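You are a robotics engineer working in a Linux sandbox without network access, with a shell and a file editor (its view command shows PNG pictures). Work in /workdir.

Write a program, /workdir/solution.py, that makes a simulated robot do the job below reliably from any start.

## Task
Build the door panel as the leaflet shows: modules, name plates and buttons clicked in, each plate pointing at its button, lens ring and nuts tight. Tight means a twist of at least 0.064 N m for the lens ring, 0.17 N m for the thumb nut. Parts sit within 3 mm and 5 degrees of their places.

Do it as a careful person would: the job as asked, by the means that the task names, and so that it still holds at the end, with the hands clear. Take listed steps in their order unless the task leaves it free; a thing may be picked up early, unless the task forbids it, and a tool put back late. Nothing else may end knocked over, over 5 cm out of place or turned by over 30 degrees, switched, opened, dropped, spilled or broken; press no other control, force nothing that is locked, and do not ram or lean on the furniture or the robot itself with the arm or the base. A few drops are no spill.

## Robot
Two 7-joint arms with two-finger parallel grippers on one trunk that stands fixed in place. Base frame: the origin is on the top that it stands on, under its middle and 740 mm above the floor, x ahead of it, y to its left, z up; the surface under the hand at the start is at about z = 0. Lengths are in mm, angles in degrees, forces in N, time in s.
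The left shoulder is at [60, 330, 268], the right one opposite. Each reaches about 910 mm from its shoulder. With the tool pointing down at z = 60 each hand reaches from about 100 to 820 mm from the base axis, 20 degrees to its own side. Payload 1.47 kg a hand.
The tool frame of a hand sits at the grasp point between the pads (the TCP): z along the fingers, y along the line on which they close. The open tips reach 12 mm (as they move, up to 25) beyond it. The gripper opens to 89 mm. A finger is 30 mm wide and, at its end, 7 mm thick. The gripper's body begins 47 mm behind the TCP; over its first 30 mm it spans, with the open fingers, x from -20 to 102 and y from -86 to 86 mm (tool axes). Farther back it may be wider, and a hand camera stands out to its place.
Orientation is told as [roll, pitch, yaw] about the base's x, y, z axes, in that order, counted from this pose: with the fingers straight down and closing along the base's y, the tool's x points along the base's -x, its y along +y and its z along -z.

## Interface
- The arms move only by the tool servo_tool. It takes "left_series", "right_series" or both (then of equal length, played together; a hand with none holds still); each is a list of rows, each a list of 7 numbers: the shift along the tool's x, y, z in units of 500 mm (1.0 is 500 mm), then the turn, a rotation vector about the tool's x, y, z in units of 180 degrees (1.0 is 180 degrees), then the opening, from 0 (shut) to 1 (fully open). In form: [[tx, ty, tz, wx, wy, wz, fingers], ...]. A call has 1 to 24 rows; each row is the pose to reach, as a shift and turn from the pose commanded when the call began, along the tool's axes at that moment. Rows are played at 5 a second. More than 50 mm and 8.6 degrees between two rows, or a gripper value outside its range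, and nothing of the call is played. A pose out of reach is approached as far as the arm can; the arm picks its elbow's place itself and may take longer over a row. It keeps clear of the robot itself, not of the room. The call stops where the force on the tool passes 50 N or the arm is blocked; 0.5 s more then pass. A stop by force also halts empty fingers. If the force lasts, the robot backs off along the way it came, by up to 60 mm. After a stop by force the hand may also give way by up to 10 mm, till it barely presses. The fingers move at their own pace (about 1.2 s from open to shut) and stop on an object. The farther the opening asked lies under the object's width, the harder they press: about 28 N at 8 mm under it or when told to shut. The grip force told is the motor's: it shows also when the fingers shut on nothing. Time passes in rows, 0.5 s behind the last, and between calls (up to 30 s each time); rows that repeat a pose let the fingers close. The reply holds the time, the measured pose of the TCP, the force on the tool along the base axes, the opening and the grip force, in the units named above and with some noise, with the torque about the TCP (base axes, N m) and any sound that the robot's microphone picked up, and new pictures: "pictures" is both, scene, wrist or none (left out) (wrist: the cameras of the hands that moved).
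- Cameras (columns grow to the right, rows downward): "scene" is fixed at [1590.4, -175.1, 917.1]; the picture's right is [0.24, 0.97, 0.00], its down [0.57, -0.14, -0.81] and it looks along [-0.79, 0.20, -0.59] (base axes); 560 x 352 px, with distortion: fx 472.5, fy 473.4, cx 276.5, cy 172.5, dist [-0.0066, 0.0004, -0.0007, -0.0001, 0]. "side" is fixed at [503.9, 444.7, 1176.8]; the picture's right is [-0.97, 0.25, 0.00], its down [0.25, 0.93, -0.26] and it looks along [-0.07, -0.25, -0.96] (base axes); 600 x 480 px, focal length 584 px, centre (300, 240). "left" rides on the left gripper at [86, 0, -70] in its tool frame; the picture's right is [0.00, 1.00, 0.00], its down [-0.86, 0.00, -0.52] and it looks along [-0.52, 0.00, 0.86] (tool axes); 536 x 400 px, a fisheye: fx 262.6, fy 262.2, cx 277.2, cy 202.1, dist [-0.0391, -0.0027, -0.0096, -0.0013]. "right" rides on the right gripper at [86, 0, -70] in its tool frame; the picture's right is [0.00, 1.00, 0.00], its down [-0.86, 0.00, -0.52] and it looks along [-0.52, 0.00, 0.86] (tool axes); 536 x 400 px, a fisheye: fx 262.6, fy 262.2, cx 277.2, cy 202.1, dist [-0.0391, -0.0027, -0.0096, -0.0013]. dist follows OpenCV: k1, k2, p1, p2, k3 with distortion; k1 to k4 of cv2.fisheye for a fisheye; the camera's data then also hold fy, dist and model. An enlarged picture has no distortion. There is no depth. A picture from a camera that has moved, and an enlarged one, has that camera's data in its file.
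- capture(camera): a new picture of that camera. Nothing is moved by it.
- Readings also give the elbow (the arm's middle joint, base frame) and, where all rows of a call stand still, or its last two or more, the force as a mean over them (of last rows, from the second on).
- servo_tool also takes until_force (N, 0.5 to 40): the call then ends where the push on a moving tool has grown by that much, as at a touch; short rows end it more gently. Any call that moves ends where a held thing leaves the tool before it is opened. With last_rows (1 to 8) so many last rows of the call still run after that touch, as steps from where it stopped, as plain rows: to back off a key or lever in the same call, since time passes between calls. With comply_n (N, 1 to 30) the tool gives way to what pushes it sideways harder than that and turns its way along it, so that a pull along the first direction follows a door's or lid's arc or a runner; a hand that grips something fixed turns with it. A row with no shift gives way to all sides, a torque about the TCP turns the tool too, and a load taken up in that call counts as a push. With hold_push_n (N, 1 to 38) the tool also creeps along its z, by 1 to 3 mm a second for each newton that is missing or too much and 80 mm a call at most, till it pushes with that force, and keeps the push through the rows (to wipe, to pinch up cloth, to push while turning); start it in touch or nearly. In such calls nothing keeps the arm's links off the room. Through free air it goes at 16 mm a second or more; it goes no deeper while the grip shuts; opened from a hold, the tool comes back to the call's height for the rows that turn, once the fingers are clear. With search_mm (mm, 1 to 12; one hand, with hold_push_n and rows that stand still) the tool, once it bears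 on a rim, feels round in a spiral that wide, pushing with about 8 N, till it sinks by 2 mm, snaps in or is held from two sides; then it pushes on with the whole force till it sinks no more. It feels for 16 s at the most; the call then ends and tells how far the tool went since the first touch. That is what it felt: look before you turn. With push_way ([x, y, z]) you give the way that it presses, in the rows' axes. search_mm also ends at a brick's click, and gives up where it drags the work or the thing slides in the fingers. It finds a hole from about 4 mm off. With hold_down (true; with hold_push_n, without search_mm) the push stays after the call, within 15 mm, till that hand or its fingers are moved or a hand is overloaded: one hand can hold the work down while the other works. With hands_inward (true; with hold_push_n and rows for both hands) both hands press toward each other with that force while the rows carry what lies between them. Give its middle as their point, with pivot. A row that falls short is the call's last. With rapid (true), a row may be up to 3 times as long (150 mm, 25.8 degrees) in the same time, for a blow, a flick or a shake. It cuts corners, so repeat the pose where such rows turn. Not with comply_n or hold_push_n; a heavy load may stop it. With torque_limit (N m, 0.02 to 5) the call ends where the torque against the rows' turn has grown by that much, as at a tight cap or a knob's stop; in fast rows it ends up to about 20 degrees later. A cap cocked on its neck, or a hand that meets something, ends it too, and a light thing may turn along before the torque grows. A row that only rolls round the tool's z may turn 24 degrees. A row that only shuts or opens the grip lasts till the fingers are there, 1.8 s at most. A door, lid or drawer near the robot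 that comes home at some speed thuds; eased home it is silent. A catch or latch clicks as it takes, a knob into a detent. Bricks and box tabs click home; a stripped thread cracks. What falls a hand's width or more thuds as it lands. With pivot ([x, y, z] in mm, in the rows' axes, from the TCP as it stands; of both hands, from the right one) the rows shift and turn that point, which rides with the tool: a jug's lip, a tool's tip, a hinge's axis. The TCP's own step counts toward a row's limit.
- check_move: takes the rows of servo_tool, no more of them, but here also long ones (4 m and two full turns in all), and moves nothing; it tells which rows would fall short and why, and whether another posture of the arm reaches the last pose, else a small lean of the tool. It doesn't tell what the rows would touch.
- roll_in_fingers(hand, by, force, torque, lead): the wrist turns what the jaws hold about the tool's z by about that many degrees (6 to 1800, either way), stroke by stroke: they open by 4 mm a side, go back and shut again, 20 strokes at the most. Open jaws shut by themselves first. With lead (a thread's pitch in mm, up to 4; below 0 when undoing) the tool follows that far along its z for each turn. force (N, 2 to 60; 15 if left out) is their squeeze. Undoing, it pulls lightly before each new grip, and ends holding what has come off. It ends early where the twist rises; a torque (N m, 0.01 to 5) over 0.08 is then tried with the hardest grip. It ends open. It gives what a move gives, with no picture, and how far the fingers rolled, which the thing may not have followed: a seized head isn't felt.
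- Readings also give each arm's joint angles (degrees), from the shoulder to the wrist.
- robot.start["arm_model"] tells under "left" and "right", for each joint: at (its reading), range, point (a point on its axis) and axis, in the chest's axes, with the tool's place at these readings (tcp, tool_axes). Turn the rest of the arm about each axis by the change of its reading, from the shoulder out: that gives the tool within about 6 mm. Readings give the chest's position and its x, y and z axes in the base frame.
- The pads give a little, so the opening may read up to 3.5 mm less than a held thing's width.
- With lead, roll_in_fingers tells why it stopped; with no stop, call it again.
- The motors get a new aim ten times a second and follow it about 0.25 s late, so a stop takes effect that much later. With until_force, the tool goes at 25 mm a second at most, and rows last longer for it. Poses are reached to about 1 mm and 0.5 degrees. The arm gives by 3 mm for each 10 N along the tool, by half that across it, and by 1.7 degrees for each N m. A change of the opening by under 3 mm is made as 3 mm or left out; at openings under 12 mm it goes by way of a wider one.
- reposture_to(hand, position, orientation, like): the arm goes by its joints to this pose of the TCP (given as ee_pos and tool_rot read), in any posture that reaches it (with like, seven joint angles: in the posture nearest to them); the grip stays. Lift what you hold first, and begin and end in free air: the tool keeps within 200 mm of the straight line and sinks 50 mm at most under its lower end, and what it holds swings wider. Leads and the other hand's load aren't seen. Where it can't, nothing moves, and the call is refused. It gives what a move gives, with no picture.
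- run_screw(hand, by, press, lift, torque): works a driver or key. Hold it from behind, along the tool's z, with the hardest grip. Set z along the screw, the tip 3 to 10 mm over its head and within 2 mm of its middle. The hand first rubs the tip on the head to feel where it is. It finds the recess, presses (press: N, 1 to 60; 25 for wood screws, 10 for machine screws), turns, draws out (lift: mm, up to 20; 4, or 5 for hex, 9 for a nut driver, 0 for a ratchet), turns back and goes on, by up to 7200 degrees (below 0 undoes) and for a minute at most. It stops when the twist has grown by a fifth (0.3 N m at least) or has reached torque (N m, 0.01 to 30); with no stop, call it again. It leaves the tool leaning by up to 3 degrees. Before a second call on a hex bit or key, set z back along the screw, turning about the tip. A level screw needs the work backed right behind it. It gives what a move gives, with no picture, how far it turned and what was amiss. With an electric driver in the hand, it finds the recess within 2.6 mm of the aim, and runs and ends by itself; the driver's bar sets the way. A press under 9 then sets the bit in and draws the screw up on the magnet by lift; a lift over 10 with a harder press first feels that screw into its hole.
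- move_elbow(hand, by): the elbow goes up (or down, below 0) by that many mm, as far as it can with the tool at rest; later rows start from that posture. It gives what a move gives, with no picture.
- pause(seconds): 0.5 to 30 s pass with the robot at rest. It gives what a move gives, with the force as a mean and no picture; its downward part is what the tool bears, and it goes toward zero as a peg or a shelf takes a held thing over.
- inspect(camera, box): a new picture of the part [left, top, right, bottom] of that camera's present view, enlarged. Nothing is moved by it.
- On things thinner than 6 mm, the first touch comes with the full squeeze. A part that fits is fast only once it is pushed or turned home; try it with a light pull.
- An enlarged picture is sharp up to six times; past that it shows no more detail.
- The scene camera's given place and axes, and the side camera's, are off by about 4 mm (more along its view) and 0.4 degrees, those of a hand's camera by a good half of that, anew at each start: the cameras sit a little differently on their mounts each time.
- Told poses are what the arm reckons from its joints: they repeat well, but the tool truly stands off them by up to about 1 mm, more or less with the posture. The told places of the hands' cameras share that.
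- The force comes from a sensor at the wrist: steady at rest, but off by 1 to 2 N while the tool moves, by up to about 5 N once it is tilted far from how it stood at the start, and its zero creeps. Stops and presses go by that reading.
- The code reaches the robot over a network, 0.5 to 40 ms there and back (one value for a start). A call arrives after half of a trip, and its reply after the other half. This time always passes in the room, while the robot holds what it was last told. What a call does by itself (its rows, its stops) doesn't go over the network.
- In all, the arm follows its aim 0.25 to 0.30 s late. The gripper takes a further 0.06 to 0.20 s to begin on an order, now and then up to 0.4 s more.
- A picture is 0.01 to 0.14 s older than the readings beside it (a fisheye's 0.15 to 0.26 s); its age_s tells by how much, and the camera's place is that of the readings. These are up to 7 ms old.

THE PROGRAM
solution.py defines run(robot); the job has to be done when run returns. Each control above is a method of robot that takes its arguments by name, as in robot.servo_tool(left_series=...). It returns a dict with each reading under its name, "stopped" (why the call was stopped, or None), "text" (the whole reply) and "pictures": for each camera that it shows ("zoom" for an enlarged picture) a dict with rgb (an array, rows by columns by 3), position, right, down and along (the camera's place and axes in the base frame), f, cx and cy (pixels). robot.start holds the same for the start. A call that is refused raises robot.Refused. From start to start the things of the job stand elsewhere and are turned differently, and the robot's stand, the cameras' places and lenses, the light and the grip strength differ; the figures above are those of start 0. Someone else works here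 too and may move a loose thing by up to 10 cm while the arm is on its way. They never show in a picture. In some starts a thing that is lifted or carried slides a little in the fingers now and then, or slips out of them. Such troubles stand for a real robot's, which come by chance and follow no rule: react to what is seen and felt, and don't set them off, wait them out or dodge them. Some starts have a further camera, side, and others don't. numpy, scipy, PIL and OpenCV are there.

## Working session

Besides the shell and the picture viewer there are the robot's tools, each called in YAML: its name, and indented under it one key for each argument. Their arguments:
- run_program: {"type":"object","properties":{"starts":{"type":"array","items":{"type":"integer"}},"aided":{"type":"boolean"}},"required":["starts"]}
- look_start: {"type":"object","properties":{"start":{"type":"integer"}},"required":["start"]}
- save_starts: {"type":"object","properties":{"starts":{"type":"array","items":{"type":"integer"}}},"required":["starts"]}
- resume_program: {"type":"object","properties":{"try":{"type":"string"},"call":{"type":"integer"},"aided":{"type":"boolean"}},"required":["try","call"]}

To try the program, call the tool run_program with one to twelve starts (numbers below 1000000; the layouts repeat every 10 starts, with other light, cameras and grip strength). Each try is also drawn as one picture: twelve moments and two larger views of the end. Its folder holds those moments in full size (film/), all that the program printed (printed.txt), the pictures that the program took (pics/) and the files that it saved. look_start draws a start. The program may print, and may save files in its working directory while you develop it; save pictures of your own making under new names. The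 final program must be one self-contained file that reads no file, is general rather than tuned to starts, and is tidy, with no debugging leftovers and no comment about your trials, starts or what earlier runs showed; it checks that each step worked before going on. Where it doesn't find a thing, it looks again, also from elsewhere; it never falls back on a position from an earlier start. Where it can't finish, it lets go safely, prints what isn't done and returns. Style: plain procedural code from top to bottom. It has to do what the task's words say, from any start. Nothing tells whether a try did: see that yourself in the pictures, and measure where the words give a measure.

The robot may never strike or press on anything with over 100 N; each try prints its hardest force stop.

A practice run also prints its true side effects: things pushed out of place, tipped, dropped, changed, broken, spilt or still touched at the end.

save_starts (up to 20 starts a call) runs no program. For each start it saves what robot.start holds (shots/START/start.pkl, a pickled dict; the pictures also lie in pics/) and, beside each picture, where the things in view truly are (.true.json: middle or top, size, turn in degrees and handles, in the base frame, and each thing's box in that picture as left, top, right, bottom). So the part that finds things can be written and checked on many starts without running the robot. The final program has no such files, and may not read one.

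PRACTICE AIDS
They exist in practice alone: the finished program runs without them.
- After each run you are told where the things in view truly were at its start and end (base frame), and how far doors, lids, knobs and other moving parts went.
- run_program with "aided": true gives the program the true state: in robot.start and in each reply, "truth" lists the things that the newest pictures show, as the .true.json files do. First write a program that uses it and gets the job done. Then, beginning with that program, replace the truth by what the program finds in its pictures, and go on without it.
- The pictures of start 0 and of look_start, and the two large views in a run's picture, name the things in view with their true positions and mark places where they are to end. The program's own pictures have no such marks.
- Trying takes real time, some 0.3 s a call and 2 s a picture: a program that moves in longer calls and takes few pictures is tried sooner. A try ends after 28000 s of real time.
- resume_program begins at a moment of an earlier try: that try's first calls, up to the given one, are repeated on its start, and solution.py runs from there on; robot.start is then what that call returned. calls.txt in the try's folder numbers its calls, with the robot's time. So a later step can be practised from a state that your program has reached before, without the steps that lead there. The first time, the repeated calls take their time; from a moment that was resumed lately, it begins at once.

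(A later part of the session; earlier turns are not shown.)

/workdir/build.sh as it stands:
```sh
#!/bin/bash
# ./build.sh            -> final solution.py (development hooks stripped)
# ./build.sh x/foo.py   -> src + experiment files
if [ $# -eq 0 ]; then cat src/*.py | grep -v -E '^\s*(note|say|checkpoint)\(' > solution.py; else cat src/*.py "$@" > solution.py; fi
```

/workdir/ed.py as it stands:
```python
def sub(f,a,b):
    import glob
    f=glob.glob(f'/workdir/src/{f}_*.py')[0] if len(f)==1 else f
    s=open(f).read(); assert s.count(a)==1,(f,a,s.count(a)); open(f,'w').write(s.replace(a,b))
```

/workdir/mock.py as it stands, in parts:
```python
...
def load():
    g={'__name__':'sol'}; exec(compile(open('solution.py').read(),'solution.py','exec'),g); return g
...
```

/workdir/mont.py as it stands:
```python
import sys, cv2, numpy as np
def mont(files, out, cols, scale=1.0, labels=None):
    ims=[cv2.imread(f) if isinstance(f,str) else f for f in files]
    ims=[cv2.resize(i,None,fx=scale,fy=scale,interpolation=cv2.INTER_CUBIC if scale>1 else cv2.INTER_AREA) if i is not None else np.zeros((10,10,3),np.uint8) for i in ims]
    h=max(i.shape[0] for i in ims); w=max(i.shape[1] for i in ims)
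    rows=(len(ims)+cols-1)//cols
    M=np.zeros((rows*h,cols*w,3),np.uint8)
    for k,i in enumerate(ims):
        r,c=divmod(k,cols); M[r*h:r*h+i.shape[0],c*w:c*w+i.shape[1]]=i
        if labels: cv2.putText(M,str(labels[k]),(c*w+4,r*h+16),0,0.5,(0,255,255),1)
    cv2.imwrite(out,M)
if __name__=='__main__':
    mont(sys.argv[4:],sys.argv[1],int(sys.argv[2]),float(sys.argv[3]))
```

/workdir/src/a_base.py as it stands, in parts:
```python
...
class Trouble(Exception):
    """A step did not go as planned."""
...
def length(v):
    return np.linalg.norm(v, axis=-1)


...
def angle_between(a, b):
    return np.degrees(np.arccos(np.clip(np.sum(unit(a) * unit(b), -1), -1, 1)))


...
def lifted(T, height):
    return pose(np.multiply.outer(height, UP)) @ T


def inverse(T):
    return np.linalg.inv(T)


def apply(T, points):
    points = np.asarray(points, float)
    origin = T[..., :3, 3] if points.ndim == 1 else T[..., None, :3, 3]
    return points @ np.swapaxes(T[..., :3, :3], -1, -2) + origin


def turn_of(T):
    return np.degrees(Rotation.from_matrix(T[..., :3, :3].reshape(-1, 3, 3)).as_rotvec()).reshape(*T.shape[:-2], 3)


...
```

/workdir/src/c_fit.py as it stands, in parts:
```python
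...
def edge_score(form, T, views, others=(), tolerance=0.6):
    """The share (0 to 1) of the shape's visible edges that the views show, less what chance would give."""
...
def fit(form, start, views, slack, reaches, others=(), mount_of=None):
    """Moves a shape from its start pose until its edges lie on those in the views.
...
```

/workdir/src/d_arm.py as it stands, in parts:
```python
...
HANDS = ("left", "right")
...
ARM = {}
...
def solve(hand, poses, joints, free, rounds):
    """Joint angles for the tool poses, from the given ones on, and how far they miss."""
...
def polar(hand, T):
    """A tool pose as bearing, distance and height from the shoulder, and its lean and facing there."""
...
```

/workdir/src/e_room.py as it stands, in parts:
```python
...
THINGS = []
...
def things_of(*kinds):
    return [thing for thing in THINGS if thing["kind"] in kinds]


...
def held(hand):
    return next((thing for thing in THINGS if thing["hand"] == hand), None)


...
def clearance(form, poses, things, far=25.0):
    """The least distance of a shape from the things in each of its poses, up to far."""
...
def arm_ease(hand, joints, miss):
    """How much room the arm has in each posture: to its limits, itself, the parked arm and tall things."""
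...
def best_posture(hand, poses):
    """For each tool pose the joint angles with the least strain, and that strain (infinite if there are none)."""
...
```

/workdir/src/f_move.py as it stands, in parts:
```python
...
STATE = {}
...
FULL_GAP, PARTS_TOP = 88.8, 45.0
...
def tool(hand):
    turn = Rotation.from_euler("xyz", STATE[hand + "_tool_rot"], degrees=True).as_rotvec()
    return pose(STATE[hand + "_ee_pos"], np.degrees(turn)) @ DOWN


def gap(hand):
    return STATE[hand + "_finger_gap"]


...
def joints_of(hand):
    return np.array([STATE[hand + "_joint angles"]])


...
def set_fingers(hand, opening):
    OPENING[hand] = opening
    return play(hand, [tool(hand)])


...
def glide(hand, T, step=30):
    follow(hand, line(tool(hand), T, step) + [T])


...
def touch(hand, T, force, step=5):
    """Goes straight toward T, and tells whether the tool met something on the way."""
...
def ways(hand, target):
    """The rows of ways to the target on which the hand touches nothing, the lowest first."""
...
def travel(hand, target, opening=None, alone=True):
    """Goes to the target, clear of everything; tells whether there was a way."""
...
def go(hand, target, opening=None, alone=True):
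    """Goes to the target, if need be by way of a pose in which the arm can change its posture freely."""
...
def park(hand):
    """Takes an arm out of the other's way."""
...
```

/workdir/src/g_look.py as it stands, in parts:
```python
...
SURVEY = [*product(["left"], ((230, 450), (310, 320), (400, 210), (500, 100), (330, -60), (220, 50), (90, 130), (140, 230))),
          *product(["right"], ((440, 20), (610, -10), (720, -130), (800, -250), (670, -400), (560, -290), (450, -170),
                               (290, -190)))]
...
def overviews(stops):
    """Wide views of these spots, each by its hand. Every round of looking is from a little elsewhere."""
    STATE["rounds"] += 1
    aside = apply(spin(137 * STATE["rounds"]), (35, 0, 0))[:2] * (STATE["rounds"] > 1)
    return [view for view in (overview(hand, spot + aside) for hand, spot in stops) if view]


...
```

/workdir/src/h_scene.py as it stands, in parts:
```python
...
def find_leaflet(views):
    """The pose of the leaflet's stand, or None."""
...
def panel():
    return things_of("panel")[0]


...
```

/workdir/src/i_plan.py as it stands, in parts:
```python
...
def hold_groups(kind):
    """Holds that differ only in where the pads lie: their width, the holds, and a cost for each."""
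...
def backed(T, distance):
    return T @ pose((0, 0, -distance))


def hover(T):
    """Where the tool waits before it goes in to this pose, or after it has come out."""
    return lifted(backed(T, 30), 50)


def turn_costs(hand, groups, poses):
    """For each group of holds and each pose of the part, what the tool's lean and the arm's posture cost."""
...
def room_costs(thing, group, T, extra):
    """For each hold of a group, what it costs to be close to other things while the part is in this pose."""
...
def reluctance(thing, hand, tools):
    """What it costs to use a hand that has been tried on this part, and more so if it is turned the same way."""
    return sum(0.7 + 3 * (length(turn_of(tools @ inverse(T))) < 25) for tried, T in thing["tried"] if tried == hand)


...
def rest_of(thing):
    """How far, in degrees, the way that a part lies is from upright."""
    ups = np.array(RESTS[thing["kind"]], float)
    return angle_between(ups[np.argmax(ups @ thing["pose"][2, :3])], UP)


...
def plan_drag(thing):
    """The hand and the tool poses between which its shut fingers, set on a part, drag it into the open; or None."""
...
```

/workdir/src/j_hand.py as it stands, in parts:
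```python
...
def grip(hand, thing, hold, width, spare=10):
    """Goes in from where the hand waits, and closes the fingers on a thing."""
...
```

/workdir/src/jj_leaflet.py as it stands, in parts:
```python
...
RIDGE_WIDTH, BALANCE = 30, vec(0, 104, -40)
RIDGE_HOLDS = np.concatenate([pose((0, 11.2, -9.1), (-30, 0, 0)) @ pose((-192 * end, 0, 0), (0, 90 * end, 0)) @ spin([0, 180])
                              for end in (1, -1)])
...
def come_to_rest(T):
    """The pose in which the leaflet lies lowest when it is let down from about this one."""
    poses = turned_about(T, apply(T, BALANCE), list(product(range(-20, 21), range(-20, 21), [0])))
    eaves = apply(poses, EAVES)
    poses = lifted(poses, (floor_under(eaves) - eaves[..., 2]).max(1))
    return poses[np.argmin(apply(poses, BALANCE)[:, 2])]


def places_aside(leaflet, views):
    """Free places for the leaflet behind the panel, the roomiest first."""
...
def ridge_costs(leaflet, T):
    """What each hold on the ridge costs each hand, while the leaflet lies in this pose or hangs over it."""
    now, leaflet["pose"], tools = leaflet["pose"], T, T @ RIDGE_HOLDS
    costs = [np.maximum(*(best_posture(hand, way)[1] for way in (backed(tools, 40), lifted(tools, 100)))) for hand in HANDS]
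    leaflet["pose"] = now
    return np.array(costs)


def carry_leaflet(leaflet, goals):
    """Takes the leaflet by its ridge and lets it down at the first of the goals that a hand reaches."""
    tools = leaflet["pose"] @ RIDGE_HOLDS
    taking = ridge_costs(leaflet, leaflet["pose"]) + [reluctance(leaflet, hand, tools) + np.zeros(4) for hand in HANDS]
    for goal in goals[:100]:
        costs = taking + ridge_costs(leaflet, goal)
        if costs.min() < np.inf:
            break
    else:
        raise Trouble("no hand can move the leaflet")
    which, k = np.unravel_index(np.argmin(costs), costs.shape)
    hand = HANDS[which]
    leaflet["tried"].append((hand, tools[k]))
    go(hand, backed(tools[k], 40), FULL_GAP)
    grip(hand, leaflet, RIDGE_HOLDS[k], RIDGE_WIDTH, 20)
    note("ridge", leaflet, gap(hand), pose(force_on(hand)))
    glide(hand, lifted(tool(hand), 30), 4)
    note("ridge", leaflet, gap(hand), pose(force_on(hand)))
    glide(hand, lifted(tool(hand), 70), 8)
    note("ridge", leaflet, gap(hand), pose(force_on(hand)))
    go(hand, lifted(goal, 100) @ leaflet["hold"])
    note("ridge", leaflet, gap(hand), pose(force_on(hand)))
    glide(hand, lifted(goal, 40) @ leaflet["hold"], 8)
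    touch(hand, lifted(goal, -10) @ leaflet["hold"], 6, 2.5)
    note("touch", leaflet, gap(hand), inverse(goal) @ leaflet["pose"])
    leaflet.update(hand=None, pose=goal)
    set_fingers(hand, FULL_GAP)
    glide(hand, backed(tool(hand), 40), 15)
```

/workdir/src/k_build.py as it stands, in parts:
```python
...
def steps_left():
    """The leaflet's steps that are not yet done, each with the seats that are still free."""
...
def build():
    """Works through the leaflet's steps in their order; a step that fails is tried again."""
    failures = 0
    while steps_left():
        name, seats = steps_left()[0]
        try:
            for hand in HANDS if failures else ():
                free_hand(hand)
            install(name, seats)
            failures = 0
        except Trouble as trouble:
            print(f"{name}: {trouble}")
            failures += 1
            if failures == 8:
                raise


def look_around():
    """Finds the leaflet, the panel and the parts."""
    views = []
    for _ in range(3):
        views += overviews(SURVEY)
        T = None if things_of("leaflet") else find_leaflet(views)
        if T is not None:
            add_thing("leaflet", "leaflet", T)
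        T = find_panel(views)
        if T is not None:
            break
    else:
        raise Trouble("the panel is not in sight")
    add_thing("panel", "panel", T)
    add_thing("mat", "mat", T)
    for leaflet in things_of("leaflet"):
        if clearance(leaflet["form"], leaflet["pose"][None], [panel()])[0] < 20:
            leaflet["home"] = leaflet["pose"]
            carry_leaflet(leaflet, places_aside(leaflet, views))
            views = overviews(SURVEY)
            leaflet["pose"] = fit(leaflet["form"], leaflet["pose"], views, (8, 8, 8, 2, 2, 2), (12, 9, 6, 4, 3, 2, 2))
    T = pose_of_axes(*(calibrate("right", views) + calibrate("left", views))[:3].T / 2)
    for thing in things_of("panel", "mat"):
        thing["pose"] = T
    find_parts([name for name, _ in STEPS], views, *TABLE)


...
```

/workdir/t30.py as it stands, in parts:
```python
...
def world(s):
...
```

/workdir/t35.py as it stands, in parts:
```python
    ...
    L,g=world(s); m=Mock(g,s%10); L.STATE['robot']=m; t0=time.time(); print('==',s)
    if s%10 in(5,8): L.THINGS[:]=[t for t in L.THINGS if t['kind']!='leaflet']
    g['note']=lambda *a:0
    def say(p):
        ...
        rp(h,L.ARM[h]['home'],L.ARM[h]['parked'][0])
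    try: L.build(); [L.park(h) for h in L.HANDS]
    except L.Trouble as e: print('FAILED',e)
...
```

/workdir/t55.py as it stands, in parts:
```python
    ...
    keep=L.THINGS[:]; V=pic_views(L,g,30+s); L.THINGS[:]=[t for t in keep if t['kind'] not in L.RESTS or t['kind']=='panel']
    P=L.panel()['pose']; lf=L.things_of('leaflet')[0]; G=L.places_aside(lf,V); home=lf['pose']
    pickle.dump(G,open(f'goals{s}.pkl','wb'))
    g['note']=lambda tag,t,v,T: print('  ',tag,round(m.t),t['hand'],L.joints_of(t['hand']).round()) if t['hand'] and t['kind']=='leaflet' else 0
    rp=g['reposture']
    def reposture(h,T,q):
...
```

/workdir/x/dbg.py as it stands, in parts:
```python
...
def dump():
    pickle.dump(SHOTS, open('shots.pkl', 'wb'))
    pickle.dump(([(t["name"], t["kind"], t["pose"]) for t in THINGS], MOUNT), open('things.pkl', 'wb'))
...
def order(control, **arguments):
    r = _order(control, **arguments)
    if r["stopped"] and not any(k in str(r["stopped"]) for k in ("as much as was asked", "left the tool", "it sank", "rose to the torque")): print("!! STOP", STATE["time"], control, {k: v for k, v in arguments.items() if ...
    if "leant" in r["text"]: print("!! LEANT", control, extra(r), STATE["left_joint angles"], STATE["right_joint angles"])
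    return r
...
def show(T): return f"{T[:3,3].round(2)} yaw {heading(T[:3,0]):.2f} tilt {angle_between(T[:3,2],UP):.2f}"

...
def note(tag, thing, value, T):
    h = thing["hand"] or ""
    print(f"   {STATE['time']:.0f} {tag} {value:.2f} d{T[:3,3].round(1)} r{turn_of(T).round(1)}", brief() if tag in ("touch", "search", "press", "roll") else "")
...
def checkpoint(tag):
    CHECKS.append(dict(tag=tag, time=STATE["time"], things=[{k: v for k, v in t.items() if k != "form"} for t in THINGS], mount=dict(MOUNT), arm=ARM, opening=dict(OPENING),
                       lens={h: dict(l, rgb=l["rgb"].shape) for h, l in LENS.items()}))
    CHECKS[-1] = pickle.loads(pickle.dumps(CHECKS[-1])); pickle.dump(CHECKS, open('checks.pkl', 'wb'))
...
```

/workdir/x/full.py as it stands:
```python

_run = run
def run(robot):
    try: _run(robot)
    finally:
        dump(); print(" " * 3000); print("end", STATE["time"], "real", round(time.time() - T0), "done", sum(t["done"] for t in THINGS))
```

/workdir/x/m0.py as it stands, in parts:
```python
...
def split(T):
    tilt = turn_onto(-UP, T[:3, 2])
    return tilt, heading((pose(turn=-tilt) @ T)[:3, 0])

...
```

```bash
cd /workdir; sed -i "s/    pickle.dump(G,open(f'goals{s}.pkl','wb'))/    L.STATE['robot']=m/" t55.py; (python3 t55.py 5 2>&1 | tail -30) & (python3 t55.py 8 2>&1 | tail -30 > o1.txt); wait; cat o1.txt; cat dev.py | head -50; nproc
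```

```text
== 5
    reposture right [ 34.  -5.  16. 124.   2.  61. -52.] [103.  -8. -50. 124.  -7.  61. -46.]
   ridge 18 right [[ 96.   1.  -9. 154. -85.  92.  44.]]
   ridge 20 right [[ 96.  -5.  -9. 154. -85.  94.  39.]]
   ridge 23 right [[ 96. -18.  -8. 154. -86.  97.  26.]]
   ridge 31 right [[102.  23.  -4. 111. -47. 125.  35.]]
   touch 38 right [[101.  36.  -4. 110. -42. 115.  44.]]
[[-250.  408.   -6.]
 [ 170.  408.   -8.]
 [-250.  145.   -6.]
 [ 170.  145.   -8.]] 40.30000000000003 2.445369243621826
Traceback (most recent call last):
  File "/workdir/t55.py", line 18, in <module>
    for h in L.HANDS: L.park(h)
                      ~~~~~~^^^
  File "src/f_move.py", line 211, in park
    go(hand, home, alone=False)
    ~~^^^^^^^^^^^^^^^^^^^^^^^^^
  File "src/f_move.py", line 204, in go
    raise Trouble(f"the {hand} hand finds no free way")
sol.Trouble: the right hand finds no free way
== 8
   ridge 13 right [[-20.  31. -17. 111.  56. 121. -51.]]
   ridge 16 right [[-20.  27. -17. 111.  57. 123. -47.]]
   ridge 18 right [[-20.  20. -18. 110.  59. 127. -39.]]
   ridge 23 right [[-10.  36.  -7.  89.  47. 137. -35.]]
   touch 30 right [[ -9.  48.  -6.  88.  42. 129. -44.]]
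[[-210.  409.   -5.]
 [ 210.  409.   -4.]
 [-210.  146.   -8.]
 [ 210.  146.   -8.]] 31.99999999999994 1.892167329788208
parked 37.6
   ridge 47 right [[ -3.  48. -15.  88.  45. 132. -46.]]
   ridge 49 right [[ -3.  44. -15.  88.  46. 134. -44.]]
   ridge 52 right [[ -3.  37. -16.  88.  49. 140. -38.]]
   ridge 57 right [[-12.  21. -27. 110.  61. 130. -40.]]
   touch 63 right [[-13.  34. -25. 110.  58. 124. -54.]]
parked 71.00000000000038
import glob,pickle,cv2,numpy as np
from mont import mont
def lib(*names):
    g={'__name__':'sol'}
    for f in sorted(glob.glob('src/*.py')):
        if not names or f[4] in names: exec(compile(open(f).read(),f,'exec'),g)
    return type('L',(),{k:(staticmethod(v) if callable(v) else v) for k,v in g.items() if not k.startswith('__')}),g
def old_views(L,run):
    from ds import load
    V=[]
    for d in load(run):
        T=np.eye(4); T[:3,3],T[:3,:3]=d['pose']
        v=L.make_view(d,d['hand'],T,d['gap']); v['tag']=d['tag']; v['m0']=L.inverse(T)@L.pose_of_axes(*(d[k] for k in('right','down','along','position'))); V.append(v)
    for h in('left','right'):
        M=[v['m0'] for v in V if v['hand']==h]
        if M:
            T=np.mean(M,0); T[:3,:3]=L.Rotation.from_matrix(T[:3,:3]).as_matrix(); L.MOUNT[h]=T
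    return V
def draw(L,view,items,s=1.0,gamma=0.75,crop=None):
    im=(255*(view['rgb'][:,:,::-1]/255.)**gamma).astype(np.uint8); im=cv2.resize(im,None,fx=s,fy=s,interpolation=cv2.INTER_CUBIC)
    allp=[]
    for form,T in items:
        e=L.visible_edges(form,T,view)
        if not len(e): continue
        for u in (L.project(view,L.apply(T,e[:,:3]))+.5)*s-.5: cv2.circle(im,(int(u[0]*16),int(u[1]*16)),16,(0,0,255),-1,cv2.LINE_AA,4); allp.append(u)
    if crop and allp:
        c=(np.min(allp,0)+np.max(allp,0))/2; im=cv2.getRectSubPix(im,(crop,crop),tuple(map(float,c)))
    return im
def show(L,T): return f"{T[:3,3].round(2)} yaw {L.heading(T[:3,0]):.2f} tilt {L.angle_between(T[:3,2],L.UP):.2f}"
def pic_views(L,g,start,run='017'):
    import json
    d=glob.glob(f'runs/{run}_start{start}')[0]; V=[]
    S=pickle.load(open(f'shots/{start%10}/start.pkl','rb'))
    class R: pass
    R.start=S; g['begin'](R)
    for k,f in enumerate(sorted(glob.glob(d+'/pics/*_zoom.json'))[:16]):
        p=json.load(open(f)); p['rgb']=cv2.imread(f[:-4]+'png')[:,:,::-1].copy(); h='left' if k<8 else 'right'
        E=L.pose_of_axes(*(p[k] for k in('right','down','along','position')))
        V.append(L.make_view(p,h,E@L.inverse(L.MOUNT[h]),88.8))
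    return V
def layout(start):
    import json
    return json.load(open('layouts.json'))[start%10]
KIND={'side':'rail','end':'block','camera':'camera','speaker':'speaker','reader':'reader','lens':'ring','white':'white plate','yellow':'yellow plate','green':'green plate','call':'button','thumb':'nut'}
NAMES=['camera','speaker','reader','block','block','rail','rail','ring','yellow plate','green plate','white plate','nut','nut','button','button','button']
def compare(L,things,s,full=False):
    row=[]; used=[]
    for th in things:
        name,kind,T=th['name'],th['kind'],th['pose']
        if name not in NAMES: continue
2
```

```bash
cd /workdir; cat > o2.py <<'EOF'
exec(open('t55.py').read().split("    for h in L.HANDS: L.park(h)")[0])
h='right'; print(L.polar(h,L.tool(h)).round(),L.joints_of(h),L.polar(h,L.ARM[h]['home']).round(), L.arm_ease(h,L.joints_of(h),np.zeros(1)))
for poses in L.ways(h,L.ARM[h]['home']):
    q=L.joints_of(h); es=[]
    for T in poses:
        q,mi=L.solve(h,T[None],q,np.ones(7),4); es.append(L.arm_ease(h,q,mi)[0])
    print(len(poses),np.round(es).astype(int),q.round())
EOF
python3 o2.py 5 | tail -30
```

```text
== 5
    reposture right [ 34.  -5.  16. 124.   2.  61. -52.] [103.  -8. -50. 124.  -7.  61. -46.]
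   ridge 18 right [[ 96.   1.  -9. 154. -85.  92.  44.]]
   ridge 20 right [[ 96.  -5.  -9. 154. -85.  94.  39.]]
   ridge 23 right [[ 96. -18.  -8. 154. -86.  97.  26.]]
   ridge 31 right [[102.  23.  -4. 111. -47. 125.  35.]]
   touch 38 right [[101.  36.  -4. 110. -42. 115.  44.]]
[[-250.  408.   -6.]
 [ 170.  408.   -8.]
 [-250.  145.   -6.]
 [ 170.  145.   -8.]] 40.30000000000003 2.398576498031616
[ 73. 358. 165. -80.  42.  -6.] [[103.3  40.7  -3.3 101.5 -40.5 119.5  43.1]] [  8. 290. 430.   0.   0.  -0.] [0.27554581]
```

```bash
cd /workdir; python3 - <<'EOF'
from ed import sub
f='src/jj_leaflet.py'
sub(f,'-192 * end','-195 * end')
sub(f,'(backed(tools, 40), lifted','(backed(tools, 42), lifted')
sub(f,'''    for goal in goals[:100]:
        costs = taking + ridge_costs(leaflet, goal)
        if costs.min() < np.inf:
            break
    else:
        raise Trouble("no hand can move the leaflet")
    which, k = np.unravel_index(np.argmin(costs), costs.shape)
    hand = HANDS[which]
''','''    costs = np.array([taking + ridge_costs(leaflet, goal) + rank / 25 for rank, goal in enumerate(goals[:100])])
    if np.isinf(costs).all():
        raise Trouble("no hand can move the leaflet")
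    rank, which, k = np.unravel_index(np.argmin(costs), costs.shape)
    hand, goal = HANDS[which], goals[rank]
''')
sub(f,'backed(tools[k], 40)','backed(tools[k], 42)')
sub(f,'backed(tool(hand), 40)','backed(tool(hand), 42)')
sub(f,'at the first of the goals that a hand reaches','at one of the goals, an early one if it can')
EOF
(python3 t55.py 5 2>&1 | tail -30) & (python3 t55.py 8 2>&1 | tail -30 > o1.txt); wait; cat o1.txt
```

```text
== 5
   ridge 14 right [[ -4. -50.  90. 157. -59.  48.  31.]]
   ridge 16 right [[  2. -50.  82. 157. -60.  49.  26.]]
   ridge 19 right [[ 12. -52.  66. 156. -61.  50.  14.]]
    reposture right [ 12. -52.  66. 156. -61.  50.  14.] [ 88. -18.   0. 154. -85.  95.  26.]
   ridge 29 right [[ 94.  21.   4. 114. -49. 125.  37.]]
   touch 36 right [[ 93.  34.   3. 113. -45. 116.  47.]]
[[-270.  408.   -6.]
 [ 150.  408.   -8.]
 [-270.  145.   -6.]
 [ 150.  145.   -8.]] 38.30000000000001 9.821929454803467
    reposture right [ 61. -41. -30. 112. -19. 105.  25.] [  8. -32.   0. 113.  -0.  99.   0.]
parked 46.30000000000008
    reposture right [  8. -32.   0. 113.  -0.  99.   0.] [ 51. -38. -25. 112. -15. 103.  20.]
   ridge 58 right [[ 84.  34.  14. 113. -47. 120.  50.]]
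   ridge 60 right [[ 84.  30.  14. 113. -48. 123.  47.]]
   ridge 63 right [[ 84.  21.  15. 113. -50. 128.  39.]]
   ridge 71 right [[ 76. -18.  11. 154. -84.  92.  25.]]
   touch 78 right [[ 76.   3.  12. 153. -84.  93.  46.]]
    reposture right [ 62. -41. -30. 111. -20. 105.  26.] [  8. -32.   0. 113.  -0.  99.   0.]
parked 88.40000000000052
== 8
   ridge 12 right [[ -7.  35. -33. 109.  60. 128. -55.]]
   ridge 15 right [[ -6.  31. -34. 110.  60. 130. -51.]]
   ridge 17 right [[ -5.  23. -36. 109.  62. 133. -42.]]
   ridge 22 right [[  3.  39. -24.  87.  51. 143. -40.]]
   touch 29 right [[  2.  51. -22.  86.  47. 135. -50.]]
[[-210.  409.   -5.]
 [ 210.  409.   -4.]
 [-210.  146.   -8.]
 [ 210.  146.   -8.]] 30.89999999999994 9.633354902267456
parked 36.499999999999986
   ridge 44 right [[  4.  50. -25.  86.  48. 137. -50.]]
   ridge 46 right [[  4.  47. -25.  87.  49. 139. -48.]]
   ridge 49 right [[  5.  40. -27.  86.  51. 144. -41.]]
   ridge 53 right [[ -3.  24. -39. 109.  63. 134. -43.]]
   touch 60 right [[ -5.  37. -36. 109.  61. 129. -56.]]
parked 67.10000000000034
```

```bash
cd /workdir; cat > x/e21.py <<'EOF'

_cl = carry_leaflet
def carry_leaflet(leaflet, goals):
    checkpoint("leaflet"); pickle.dump(goals, open('goals.pkl', 'wb'))
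    print("leaflet", show(leaflet["pose"]))
    try: _cl(leaflet, goals)
    finally: order("capture", camera="scene")
    print("goal", show(leaflet["pose"]))
def calibrate(*a):
    leaflet = things_of("leaflet")[0]
    print("found", show(leaflet["pose"])); checkpoint("aside")
    raise Trouble("stop here")
_fo = follow
def follow(hand, poses):
    _fo(hand, poses)
    if held(hand):
        order("inspect", camera="scene", box=[60, 20, 360, 260]); print("     T", STATE[hand + "_ft_torque"], joints_of(hand))
EOF
./build.sh x/dbg.py x/e21.py x/full.py
```

```text
(no output)
```

run_program:
  starts: [5,8]

```text
start 5: the program ran to its end; ended at 160 s after 136 calls; force stops 0; side effects: none; picture: runs/034_start5/film.png
truly, at the start (base frame, mm): side rail middle [421.0, 149.0, 23.0], turned -54.0 degrees; end block middle [441.0, 266.0, 16.0], turned 133.0 degrees; side rail middle [541.0, 124.0, 23.0], turned -40.0 degrees; end block middle [212.0, 454.0, 10.0], turned 86.0 degrees; camera module middle [531.0, -320.0, 18.0], turned 139.0 degrees; speaker module middle [684.0, -264.0, 23.0], turned -127.0 degrees; reader module middle [662.0, -113.0, 23.0], turned 132.0 degrees; lens ring middle [728.0, -177.0, 14.0], turned 135.0 degrees; white name plate middle [126.0, 209.0, 16.0], turned 32.0 degrees; call button middle [285.0, 230.0, 16.0], turned -9.0 degrees; yellow name plate middle [237.0, 131.0, 16.0], turned 135.0 degrees; call button middle [240.0, 219.0, 16.0], turned 135.0 degrees; green name plate middle [165.0, 185.0, 16.0], turned -68.0 degrees; call button middle [223.0, 266.0, 16.0], turned 148.0 degrees; thumb nut middle [223.0, 329.0, 16.0], turned 135.0 degrees; thumb nut middle [308.0, 420.0, 8.0], turned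 -113.0 degrees
truly, at the end (base frame, mm): side rail middle [421.0, 149.0, 23.0], turned -54.0 degrees; end block middle [441.0, 266.0, 16.0], turned 133.0 degrees; side rail middle [541.0, 124.0, 23.0], turned -40.0 degrees; end block middle [212.0, 454.0, 10.0], turned 86.0 degrees; camera module middle [531.0, -320.0, 18.0], turned 139.0 degrees; speaker module middle [684.0, -264.0, 23.0], turned -127.0 degrees; reader module middle [662.0, -113.0, 23.0], turned 132.0 degrees; lens ring middle [728.0, -177.0, 14.0], turned 135.0 degrees; white name plate middle [126.0, 209.0, 16.0], turned 32.0 degrees; call button middle [285.0, 230.0, 16.0], turned -9.0 degrees; yellow name plate middle [237.0, 131.0, 16.0], turned 135.0 degrees; call button middle [240.0, 219.0, 16.0], turned 135.0 degrees; green name plate middle [165.0, 185.0, 16.0], turned -68.0 degrees; call button middle [223.0, 266.0, 16.0], turned 148.0 degrees; thumb nut middle [223.0, 329.0, 16.0], turned 135.0 degrees; thumb nut middle [308.0, 420.0, 8.0], turned -113.0 degrees
                                                                                                                                                                                                                                                                                                                                                                                                                                                                                                                                                                                                                                                                                                                                                                                                                                                                                                                                                                                                                                                                                                                                                                                                                                                                                                                                                                                  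                                                                                                                                                                                                                                                                                                                                                                                                                                                                                                                                                                                                                                                                                                                                                                                                                                                                                                                                                                                                                                                                                                                                                                                       
end 160.4 real 166 done 0

start 8: the program ran to its end; ended at 151 s after 133 calls; force stops 0; side effects: none; picture: runs/034_start8/film.png
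truly, at the start (base frame, mm): side rail middle [733.0, -108.0, 23.0], turned 134.0 degrees; end block middle [398.0, 270.0, 18.0], turned 36.0 degrees; side rail middle [804.0, -55.0, 7.0], turned -45.0 degrees; end block middle [25.0, 134.0, 10.0], turned 43.0 degrees; camera module middle [588.0, -265.0, 26.0], turned -108.0 degrees; speaker module middle [654.0, -258.0, 23.0], turned 137.0 degrees; reader module middle [661.0, -109.0, 23.0], turned 135.0 degrees; lens ring middle [711.0, -164.0, 14.0], turned 44.0 degrees; white name plate middle [106.0, 48.0, 8.0], turned -45.0 degrees; call button middle [280.0, 199.0, 16.0], turned 14.0 degrees; yellow name plate middle [237.0, 131.0, 16.0], turned 135.0 degrees; call button middle [240.0, 219.0, 16.0], turned 135.0 degrees; green name plate middle [194.0, 173.0, 16.0], turned 135.0 degrees; call button middle [167.0, 280.0, 16.0], turned -35.0 degrees; thumb nut middle [212.0, 332.0, 16.0], turned -137.0 degrees; thumb nut middle [245.0, 421.0, 8.0], turned -88.0 degrees
truly, at the end (base frame, mm): side rail middle [733.0, -108.0, 23.0], turned 134.0 degrees; end block middle [398.0, 270.0, 18.0], turned 36.0 degrees; side rail middle [804.0, -55.0, 7.0], turned -45.0 degrees; end block middle [25.0, 134.0, 10.0], turned 43.0 degrees; camera module middle [588.0, -265.0, 26.0], turned -108.0 degrees; speaker module middle [654.0, -258.0, 23.0], turned 137.0 degrees; reader module middle [661.0, -109.0, 23.0], turned 135.0 degrees; lens ring middle [711.0, -164.0, 14.0], turned 44.0 degrees; white name plate middle [106.0, 48.0, 8.0], turned -45.0 degrees; call button middle [280.0, 199.0, 16.0], turned 14.0 degrees; yellow name plate middle [237.0, 131.0, 16.0], turned 135.0 degrees; call button middle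 [240.0, 219.0, 16.0], turned 135.0 degrees; green name plate middle [194.0, 173.0, 16.0], turned 135.0 degrees; call button middle [167.0, 280.0, 16.0], turned -35.0 degrees; thumb nut middle [212.0, 332.0, 16.0], turned -137.0 degrees; thumb nut middle [245.0, 421.0, 8.0], turned -88.0 degrees
                                                                                                                                                                                                                                                                                                                                                                                                                                                                                                                                                                                                                                                                                                                                                                                                                                                                                                                                                                                                                                                                                                                                                                                                                                                                                                                                                                                                                                                                                                                                                                                                                                                                                                                                                                                                                                                                                                                                                                                                                                                                                                                                                                                       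                                                                                                                                                                                                                                                                                                                                                                                  
end 151.5 real 158 done 0
```

```bash
cd /workdir; ./lg.py runs/034_start5 | cut -c1-200; ./lg.py runs/034_start8 | cut -c1-200
```

```text
leaflet [512.26 -88.33 231.04] yaw 171.19 tilt 39.53
   84 grip -3.50 d[ 0.1 -0.4 -0. ] r[-0. -0.2 -0.1]
   84 ridge 26.50 d[-1. -3.8 2. ] r[0. 0. 0.]
     T [0.37, 0.79, 0.62] [[ 79.8 -5.2 8.3 154.1 -83.7 93.1 38.7]]
   86 ridge 26.50 d[-0.9 -4.1 -1. ] r[0. 0. 0.]
     T [0.38, 0.82, 0.57] [[ 82. -17.6 6.2 153.5 -83.9 93.5 25.7]]
   89 ridge 26.50 d[-0.6 -3.8 -0.8] r[0. 0. 0.]
     T [0.6, 0.32, 0.43] [[ 86.8 20.8 12.2 113.4 -49. 127.5 39.1]]
   98 ridge 26.50 d[-1.1 -3.1 -2.2] r[0. 0. 0.]
     T [0.63, 0.34, 0.46] [[ 88.4 28. 9.9 113.5 -46.6 122.5 44.7]]
goal [ 341.89 -164.61 191.07] yaw 135.08 tilt 38.54
found [ 340.99 -164.16 193.49] yaw 134.85 tilt 38.97
Giving up: stop here. Not in place: camera, speaker, reader, ring, white plate, yellow plate, green plate, button, button, button, rail, rail, block, block, nut, nut
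end 160.4 real 166 done 0
leaflet [ 407.53 -156.76 223.84] yaw 98.68 tilt 47.33
   82 grip -3.60 d[ 0.5 0.3 -0.4] r[ 0. -0.4 -0.3]
   82 ridge 26.40 d[ 1.6 1. -1.4] r[0. 0. 0.]
     T [-0.23, -0.17, 0.27] [[ -4.6 32.4 -36.3 110.2 61.1 130.7 -53.2]]
   85 ridge 26.40 d[ 1.5 1.8 -4.5] r[0. 0. 0.]
     T [-0.25, -0.16, 0.25] [[ -2.6 24.1 -39.1 109.9 62.8 133.8 -44. ]]
   87 ridge 26.40 d[ 1.4 1.6 -4.3] r[0. 0. 0.]
     T [-0.16, -0.41, 0.39] [[ 5.1 40.8 -27.3 85.6 52.1 144.6 -41.7]]
   92 ridge 26.40 d[ 2.2 1.5 -3.5] r[0. 0. 0.]
     T [-0.19, -0.44, 0.34] [[ 4.1 46.4 -25.2 85.9 49.4 139.8 -47.3]]
goal [ 306.36 -123.24 189.79] yaw 135.13 tilt 38.12
found [ 308.46 -126.52 189.2 ] yaw 135.74 tilt 38.72
Giving up: stop here. Not in place: camera, speaker, reader, ring, white plate, yellow plate, green plate, button, button, button, rail, rail, block, block, nut, nut
end 151.5 real 158 done 0
```

View /workdir/runs/034_start5/film.png

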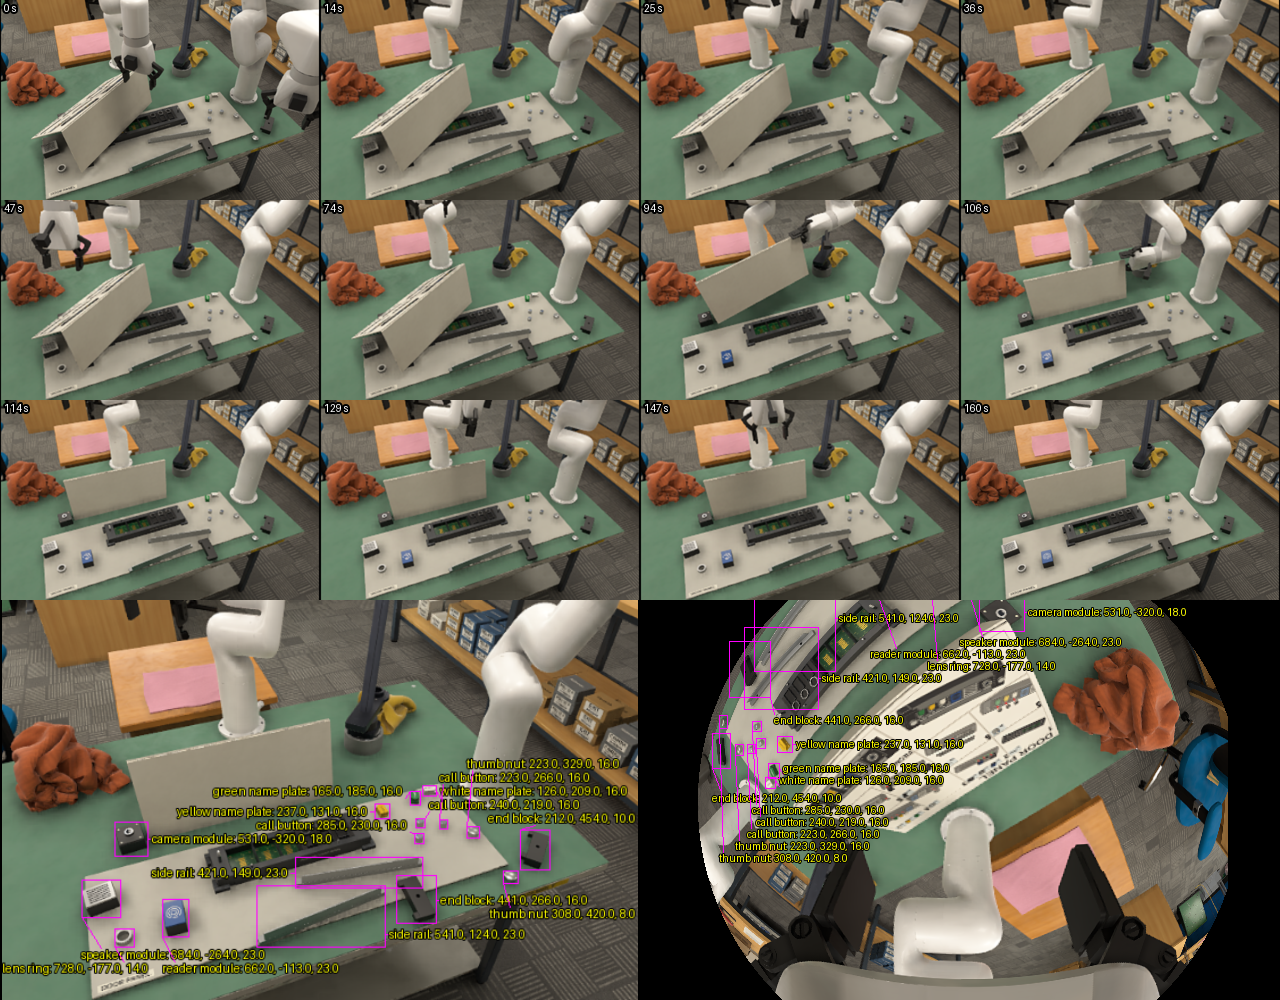

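```bash
cd /workdir; python3 - <<'EOF'
import glob,json,cv2,numpy as np
ims=[]
for s in (5,8):
    row=[]
    for f in sorted(glob.glob(f'runs/034_start{s}/pics/*_zoom.json')):
        p=json.load(open(f))
        if p['position'][2]>700: row.append(cv2.resize(cv2.imread(f[:-4]+'png'),(450,360)))
    ims.append(np.hstack(row[:4]))
cv2.imwrite('v/a.png',np.vstack(ims))
EOF
```

```text
(no output)
```

View /workdir/v/a.png

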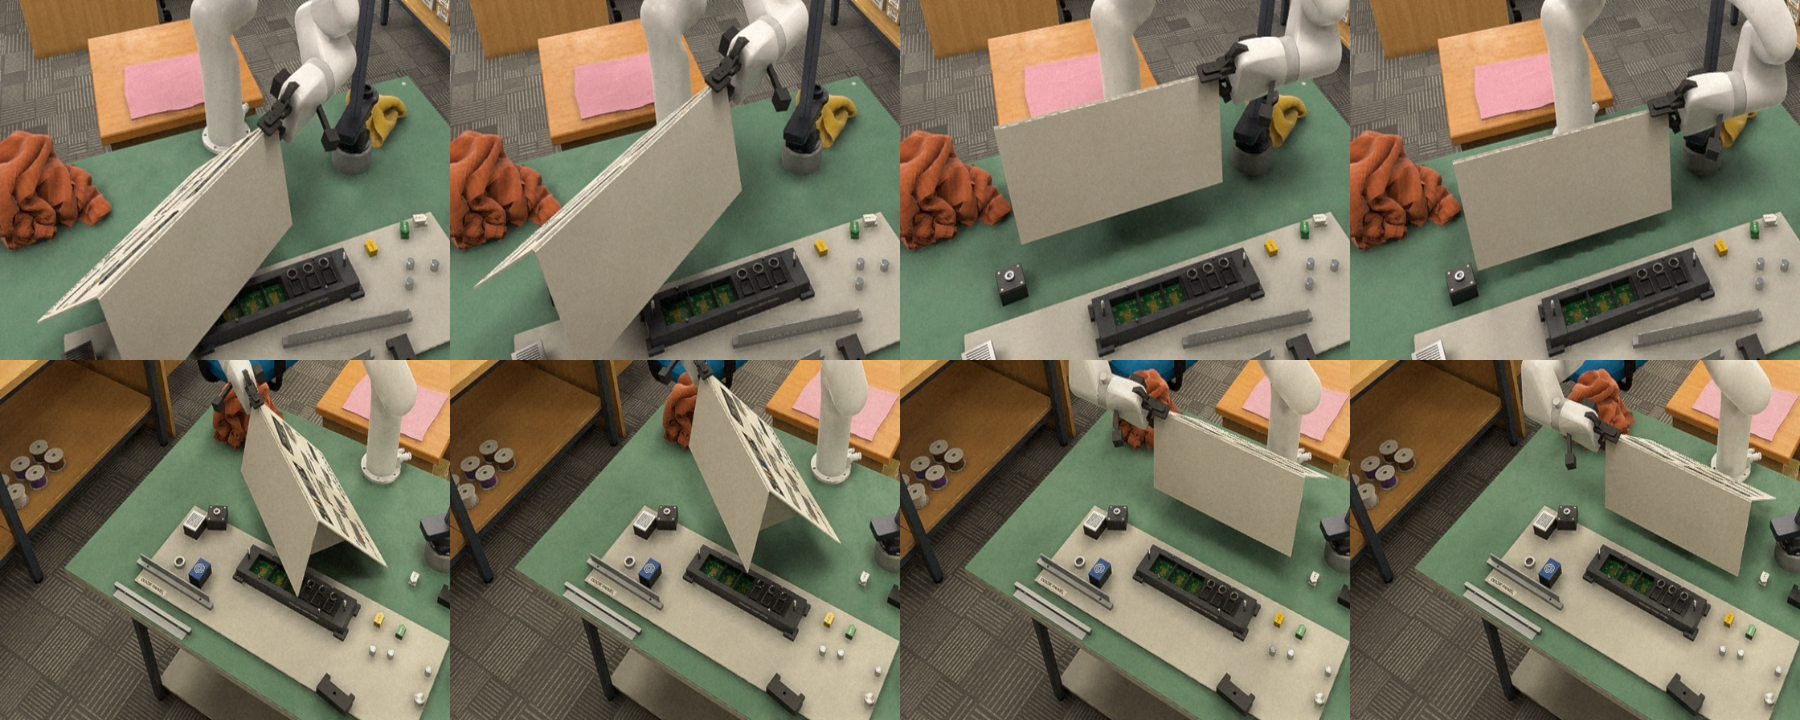

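```bash
cd /workdir; python3 - <<'EOF'
from ed import sub
s=open('src/jj_leaflet.py').read()
a=s.index('def carry_leaflet')
s=s[:a]+'''def lower_leaflet(hand, goal):
    """Lets the held leaflet down and draws the fingers out of it."""
    leaflet = held(hand)
    glide(hand, lifted(goal, 40) @ leaflet["hold"], 8)
    touch(hand, lifted(goal, -10) @ leaflet["hold"], 6, 2.5)
    note("touch", leaflet, gap(hand), inverse(goal) @ leaflet["pose"])
    leaflet.update(hand=None, pose=goal)
    set_fingers(hand, FULL_GAP)
    glide(hand, backed(tool(hand), 42), 15)


def carry_leaflet(leaflet, goals):
    """Takes the leaflet by its ridge and lets it down at one of the goals, an early one if it can."""
    start, tools = leaflet["pose"], leaflet["pose"] @ RIDGE_HOLDS
    taking = ridge_costs(leaflet, start) + [reluctance(leaflet, hand, tools) + np.zeros(4) for hand in HANDS]
    costs = np.array([taking + ridge_costs(leaflet, goal) + rank / 25 for rank, goal in enumerate(goals[:100])])
    if np.isinf(costs).all():
        raise Trouble("no hand can move the leaflet")
    rank, which, k = np.unravel_index(np.argmin(costs), costs.shape)
    hand = HANDS[which]
    leaflet["tried"].append((hand, tools[k]))
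    go(hand, backed(tools[k], 42), FULL_GAP)
    try:
        grip(hand, leaflet, RIDGE_HOLDS[k], RIDGE_WIDTH, 20)
        glide(hand, lifted(tool(hand), 100), 6)
        lower_leaflet(hand, goals[rank] if travel(hand, lifted(goals[rank], 100) @ leaflet["hold"]) else start)
    except Trouble:
        if held(hand):
            lower_leaflet(hand, come_to_rest(leaflet["pose"]))
        else:
            set_fingers(hand, FULL_GAP)
            glide(hand, backed(tool(hand), 42), 15)
        raise


def see_leaflet(leaflet):
    """Surveys the table, fits the leaflet anew, and returns the views."""
    form, views = leaflet["form"], overviews(SURVEY)
    starts = [T for T in (leaflet["pose"], find_leaflet(views)) if T is not None]
    fits = [fit(form, T, views, (8, 8, 8, 2, 2, 2), (12, 9, 6, 4, 3, 2, 2)) for T in starts]
    note("leaflet", leaflet, edge_score(form, fits[0], views, (), 2.5), inverse(leaflet["pose"]) @ fits[0])
    leaflet.update(pose=max(fits, key=lambda T: edge_score(form, T, views, (), 2.5)), lost=False)
    return views


def move_leaflet(leaflet, goals):
    """Brings the leaflet to one of the goals, and returns new views of the table."""
    leaflet["tried"] = []
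    for _ in range(3):
        try:
            carry_leaflet(leaflet, goals)
        except Trouble as trouble:
            print(f"leaflet: {trouble}")
        views = see_leaflet(leaflet)
        if np.any(length(apply(goals, BALANCE) - apply(leaflet["pose"], BALANCE)) < 20):
            return views
    raise Trouble("the leaflet is not where it should be")


def clear_panel(views):
    """Moves the leaflet aside if it lies on the panel; returns views of the table as it is then."""
    for leaflet in things_of("leaflet"):
        if clearance(leaflet["form"], leaflet["pose"][None], [panel()])[0] < 20:
            leaflet["home"] = leaflet["pose"]
            return move_leaflet(leaflet, places_aside(leaflet, views))
    return views


def put_leaflet_back():
    for leaflet in things_of("leaflet"):
        if "home" in leaflet:
            see_leaflet(leaflet)
            move_leaflet(leaflet, come_to_rest(leaflet["home"])[None])
'''
open('src/jj_leaflet.py','w').write(s)
sub('k','''    for leaflet in things_of("leaflet"):
        if clearance(leaflet["form"], leaflet["pose"][None], [panel()])[0] < 20:
            leaflet["home"] = leaflet["pose"]
            carry_leaflet(leaflet, places_aside(leaflet, views))
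            views = overviews(SURVEY)
            leaflet["pose"] = fit(leaflet["form"], leaflet["pose"], views, (8, 8, 8, 2, 2, 2), (12, 9, 6, 4, 3, 2, 2))
''','''    views = clear_panel(views)
''')
sub('k','''        build()
    except Trouble as trouble:
        print(f"Giving up: {trouble}. Not in place:", ", ".join(name for name, _ in steps_left()))''','''        build()
        put_leaflet_back()
    except Trouble as trouble:
        print(f"Giving up: {trouble}. Parts not in place:", ", ".join(name for name, _ in steps_left()) or "none")''')
s=open('t35.py').read()
s=s.replace("    if s%10 in(5,8): L.THINGS[:]=[t for t in L.THINGS if t['kind']!='leaflet']\n","    lf=L.things_of('leaflet')[0]\n    if s%10 in(5,8): lf['home']=lf['pose']; lf['pose']=pickle.load(open(f'aside{s%10}.pkl','rb'))\n    g['see_leaflet']=lambda *a:0\n")
s=s.replace("    try: L.build(); [L.park","    def back():\n        if 'home' in lf:\n            m.width=dict.fromkeys(L.HANDS,30); L.put_leaflet_back(); D=lf['pose']@L.inverse(lf['home']); print('  back',L.length(L.apply(lf['pose'],lf['form']['corners'])-L.apply(lf['home'],lf['form']['corners'])).round(),(lf['pose']-lf['home'])[:3,3].round(),(L.apply(lf['pose'],L.BALANCE)-L.apply(lf['home'],L.BALANCE)).round(),L.turn_of(D).round())\n    try: L.build(); back(); [L.park")
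open('t35.py','w').write(s)
EOF
(V=1 python3 t35.py 5 2>&1 | grep -v reposture | tail -40) & (V=1 python3 t35.py 8 2>&1 | grep -v reposture | tail -40 > o1.txt); wait; cat o1.txt
```

```text
== 5
camera right 2.5 4 2 1
speaker right 0.4 24 15 2
reader right 0.4 44 28 3
ring right 0.3 61 41 4
white plate right 1.4 196 55 5
yellow plate right 0.8 215 68 6
green plate right 1.3 229 81 7
button right 0.8 252 96 13
button right 1.4 273 109 23
button right 1.4 290 122 30
rail right 0.4 307 135 32
rail left 0.4 329 149 32
block left 0.5 352 165 33
block left 4.0 371 178 34
nut right 0.4 395 192 35
nut left 2.0 542 211 36
  back [32. 27. 44. 38. 32. 27. 44. 38. 33. 28. 33. 39. 32. 27. 33. 38.] [ -5. -23.  18.] [-0.  0.  7.] [13. -3.  0.]
  sim 738 calls 251 cpu 38
rail right 12.2 449 232 45
rail left 14.7 469 246 46
   MOCK ease left -9 [[ 71.  62. -34.  73.  12.  31.  45.]]
   MOCK ease left -9 [[ 71.  62. -34.  73.  12.  31.  45.]]
rail right 11.9 497 263 47
rail: no hand can take the rail
rail left 15.6 529 281 48
rail right 13.6 565 300 50
rail right 17.3 593 317 51
rail right 18.0 618 332 52
rail: no hand can take the rail
rail left 19.1 638 346 53
   MOCK ease left -9 [[ 71.  62. -34.  73.  12.  31.  45.]]
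   MOCK ease left -9 [[ 71.  62. -34.  73.  12.  31.  45.]]
rail left 16.8 668 364 55
rail right 20.3 687 378 56
rail right 21.0 719 396 57
rail: no hand can take the rail
rail left 20.7 739 410 58
rail left 18.4 775 429 60
rail right 22.8 800 444 62
rail right 23.5 832 462 63
rail: no hand can take the rail
   drag rail right
   drag rail right
rail left 20.8 865 486 69
rail left 23.4 893 504 70
rail: no hand can take the rail
rail left 15.5 918 519 72
rail left 16.8 934 532 73
rail right 15.5 949 545 74
rail right 19.2 975 562 75
rail: no hand can take the rail
rail left 18.0 999 577 76
rail right 16.9 1029 594 78
rail left 21.2 1055 611 79
rail left 21.0 1081 628 80
rail: no hand can take the rail
FAILED no hand can take the rail
  sim 1106 calls 643 cpu 81
```

```bash
cd /workdir; cat > t56.py <<'EOF'
from t30 import *
L,g=world(8); P=L.panel()['pose']; lf=L.things_of('leaflet')[0]; lf['pose']=pickle.load(open('aside8.pkl','rb'))
r=[t for t in L.things_of('rail') if L.rest_of(t)>10][0]; L.THINGS[:]=[t for t in L.THINGS if t is r or t['kind'] not in L.RESTS or t['kind']=='panel']
print((L.inverse(P)@r['pose']).round(2))
for h in L.HANDS:
    G=L.hold_groups('rail'); c=L.turn_costs(h,G,r['pose'][None])[:,0]
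    for gr,k in zip(G,c):
        T=r['pose']@gr['holds']
        if L.angle_between(T[0,:3,2],-L.UP)<70:
            room=L.room_costs(r,gr,r['pose'],10); post=np.maximum(L.best_posture(h,T)[1],L.best_posture(h,L.hover(T))[1]); tot=room+post+gr['cost']; j=np.argmin(tot)
            if np.isfinite(tot).any(): print(h,gr['width'],round(k,1),L.polar(h,T[j]).round(),round(tot[j],1),L.apply(gr['holds'][j],(0,0,25)).round(1),np.isfinite(tot).sum())
print(L.plan_drag(r))
EOF
python3 t56.py; V=1 python3 t35.py 8 2>&1 | grep -v reposture | head -20
```

```text
[[  -1.      0.      0.   -304.26]
 [  -0.     -0.     -1.   -214.57]
 [  -0.     -1.      0.     -0.99]
 [   0.      0.      0.      1.  ]]
left 10 2.3 [-27. 793.  34.  -9. -29. 162.] 7.3 [-30.9  -5.6   5.1] 2
left 10 1.1 [-27. 793.  34.  -9. -29. -18.] 6.2 [-30.9  -5.6   5.1] 2
('left', array([[  0.5       ,   0.70062927,   0.50903696, 796.33119196],
       [  0.8660254 ,  -0.4045085 ,  -0.29389263, -50.57241161],
       [  0.        ,   0.58778525,  -0.80901699,  38.09721653],
       [  0.        ,   0.        ,   0.        ,   1.        ]]), array([[  0.5       ,   0.70062927,   0.50903696, 744.36966773],
       [  0.8660254 ,  -0.4045085 ,  -0.29389263, -20.57241161],
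       [  0.        ,   0.58778525,  -0.80901699,  38.09721653],
       [  0.        ,   0.        ,   0.        ,   1.        ]]))
== 8
camera right 1.7 4 2 2
speaker right 0.4 22 15 3
reader right 2.9 43 29 8
ring right 0.3 60 42 9
   drag white plate right
white plate right 1.6 208 62 16
yellow plate right 0.8 228 76 17
green plate right 0.8 243 89 18
button right 0.8 258 102 21
button right 1.4 276 115 29
button right 2.0 294 128 33
rail right 1.1 311 141 33
rail left 14.2 329 154 34
rail right 6.4 357 172 35
rail right 7.1 385 189 36
rail right 7.8 410 204 37
rail: no hand can take the rail
rail right 11.5 430 218 38
rail right 12.2 449 232 39
```

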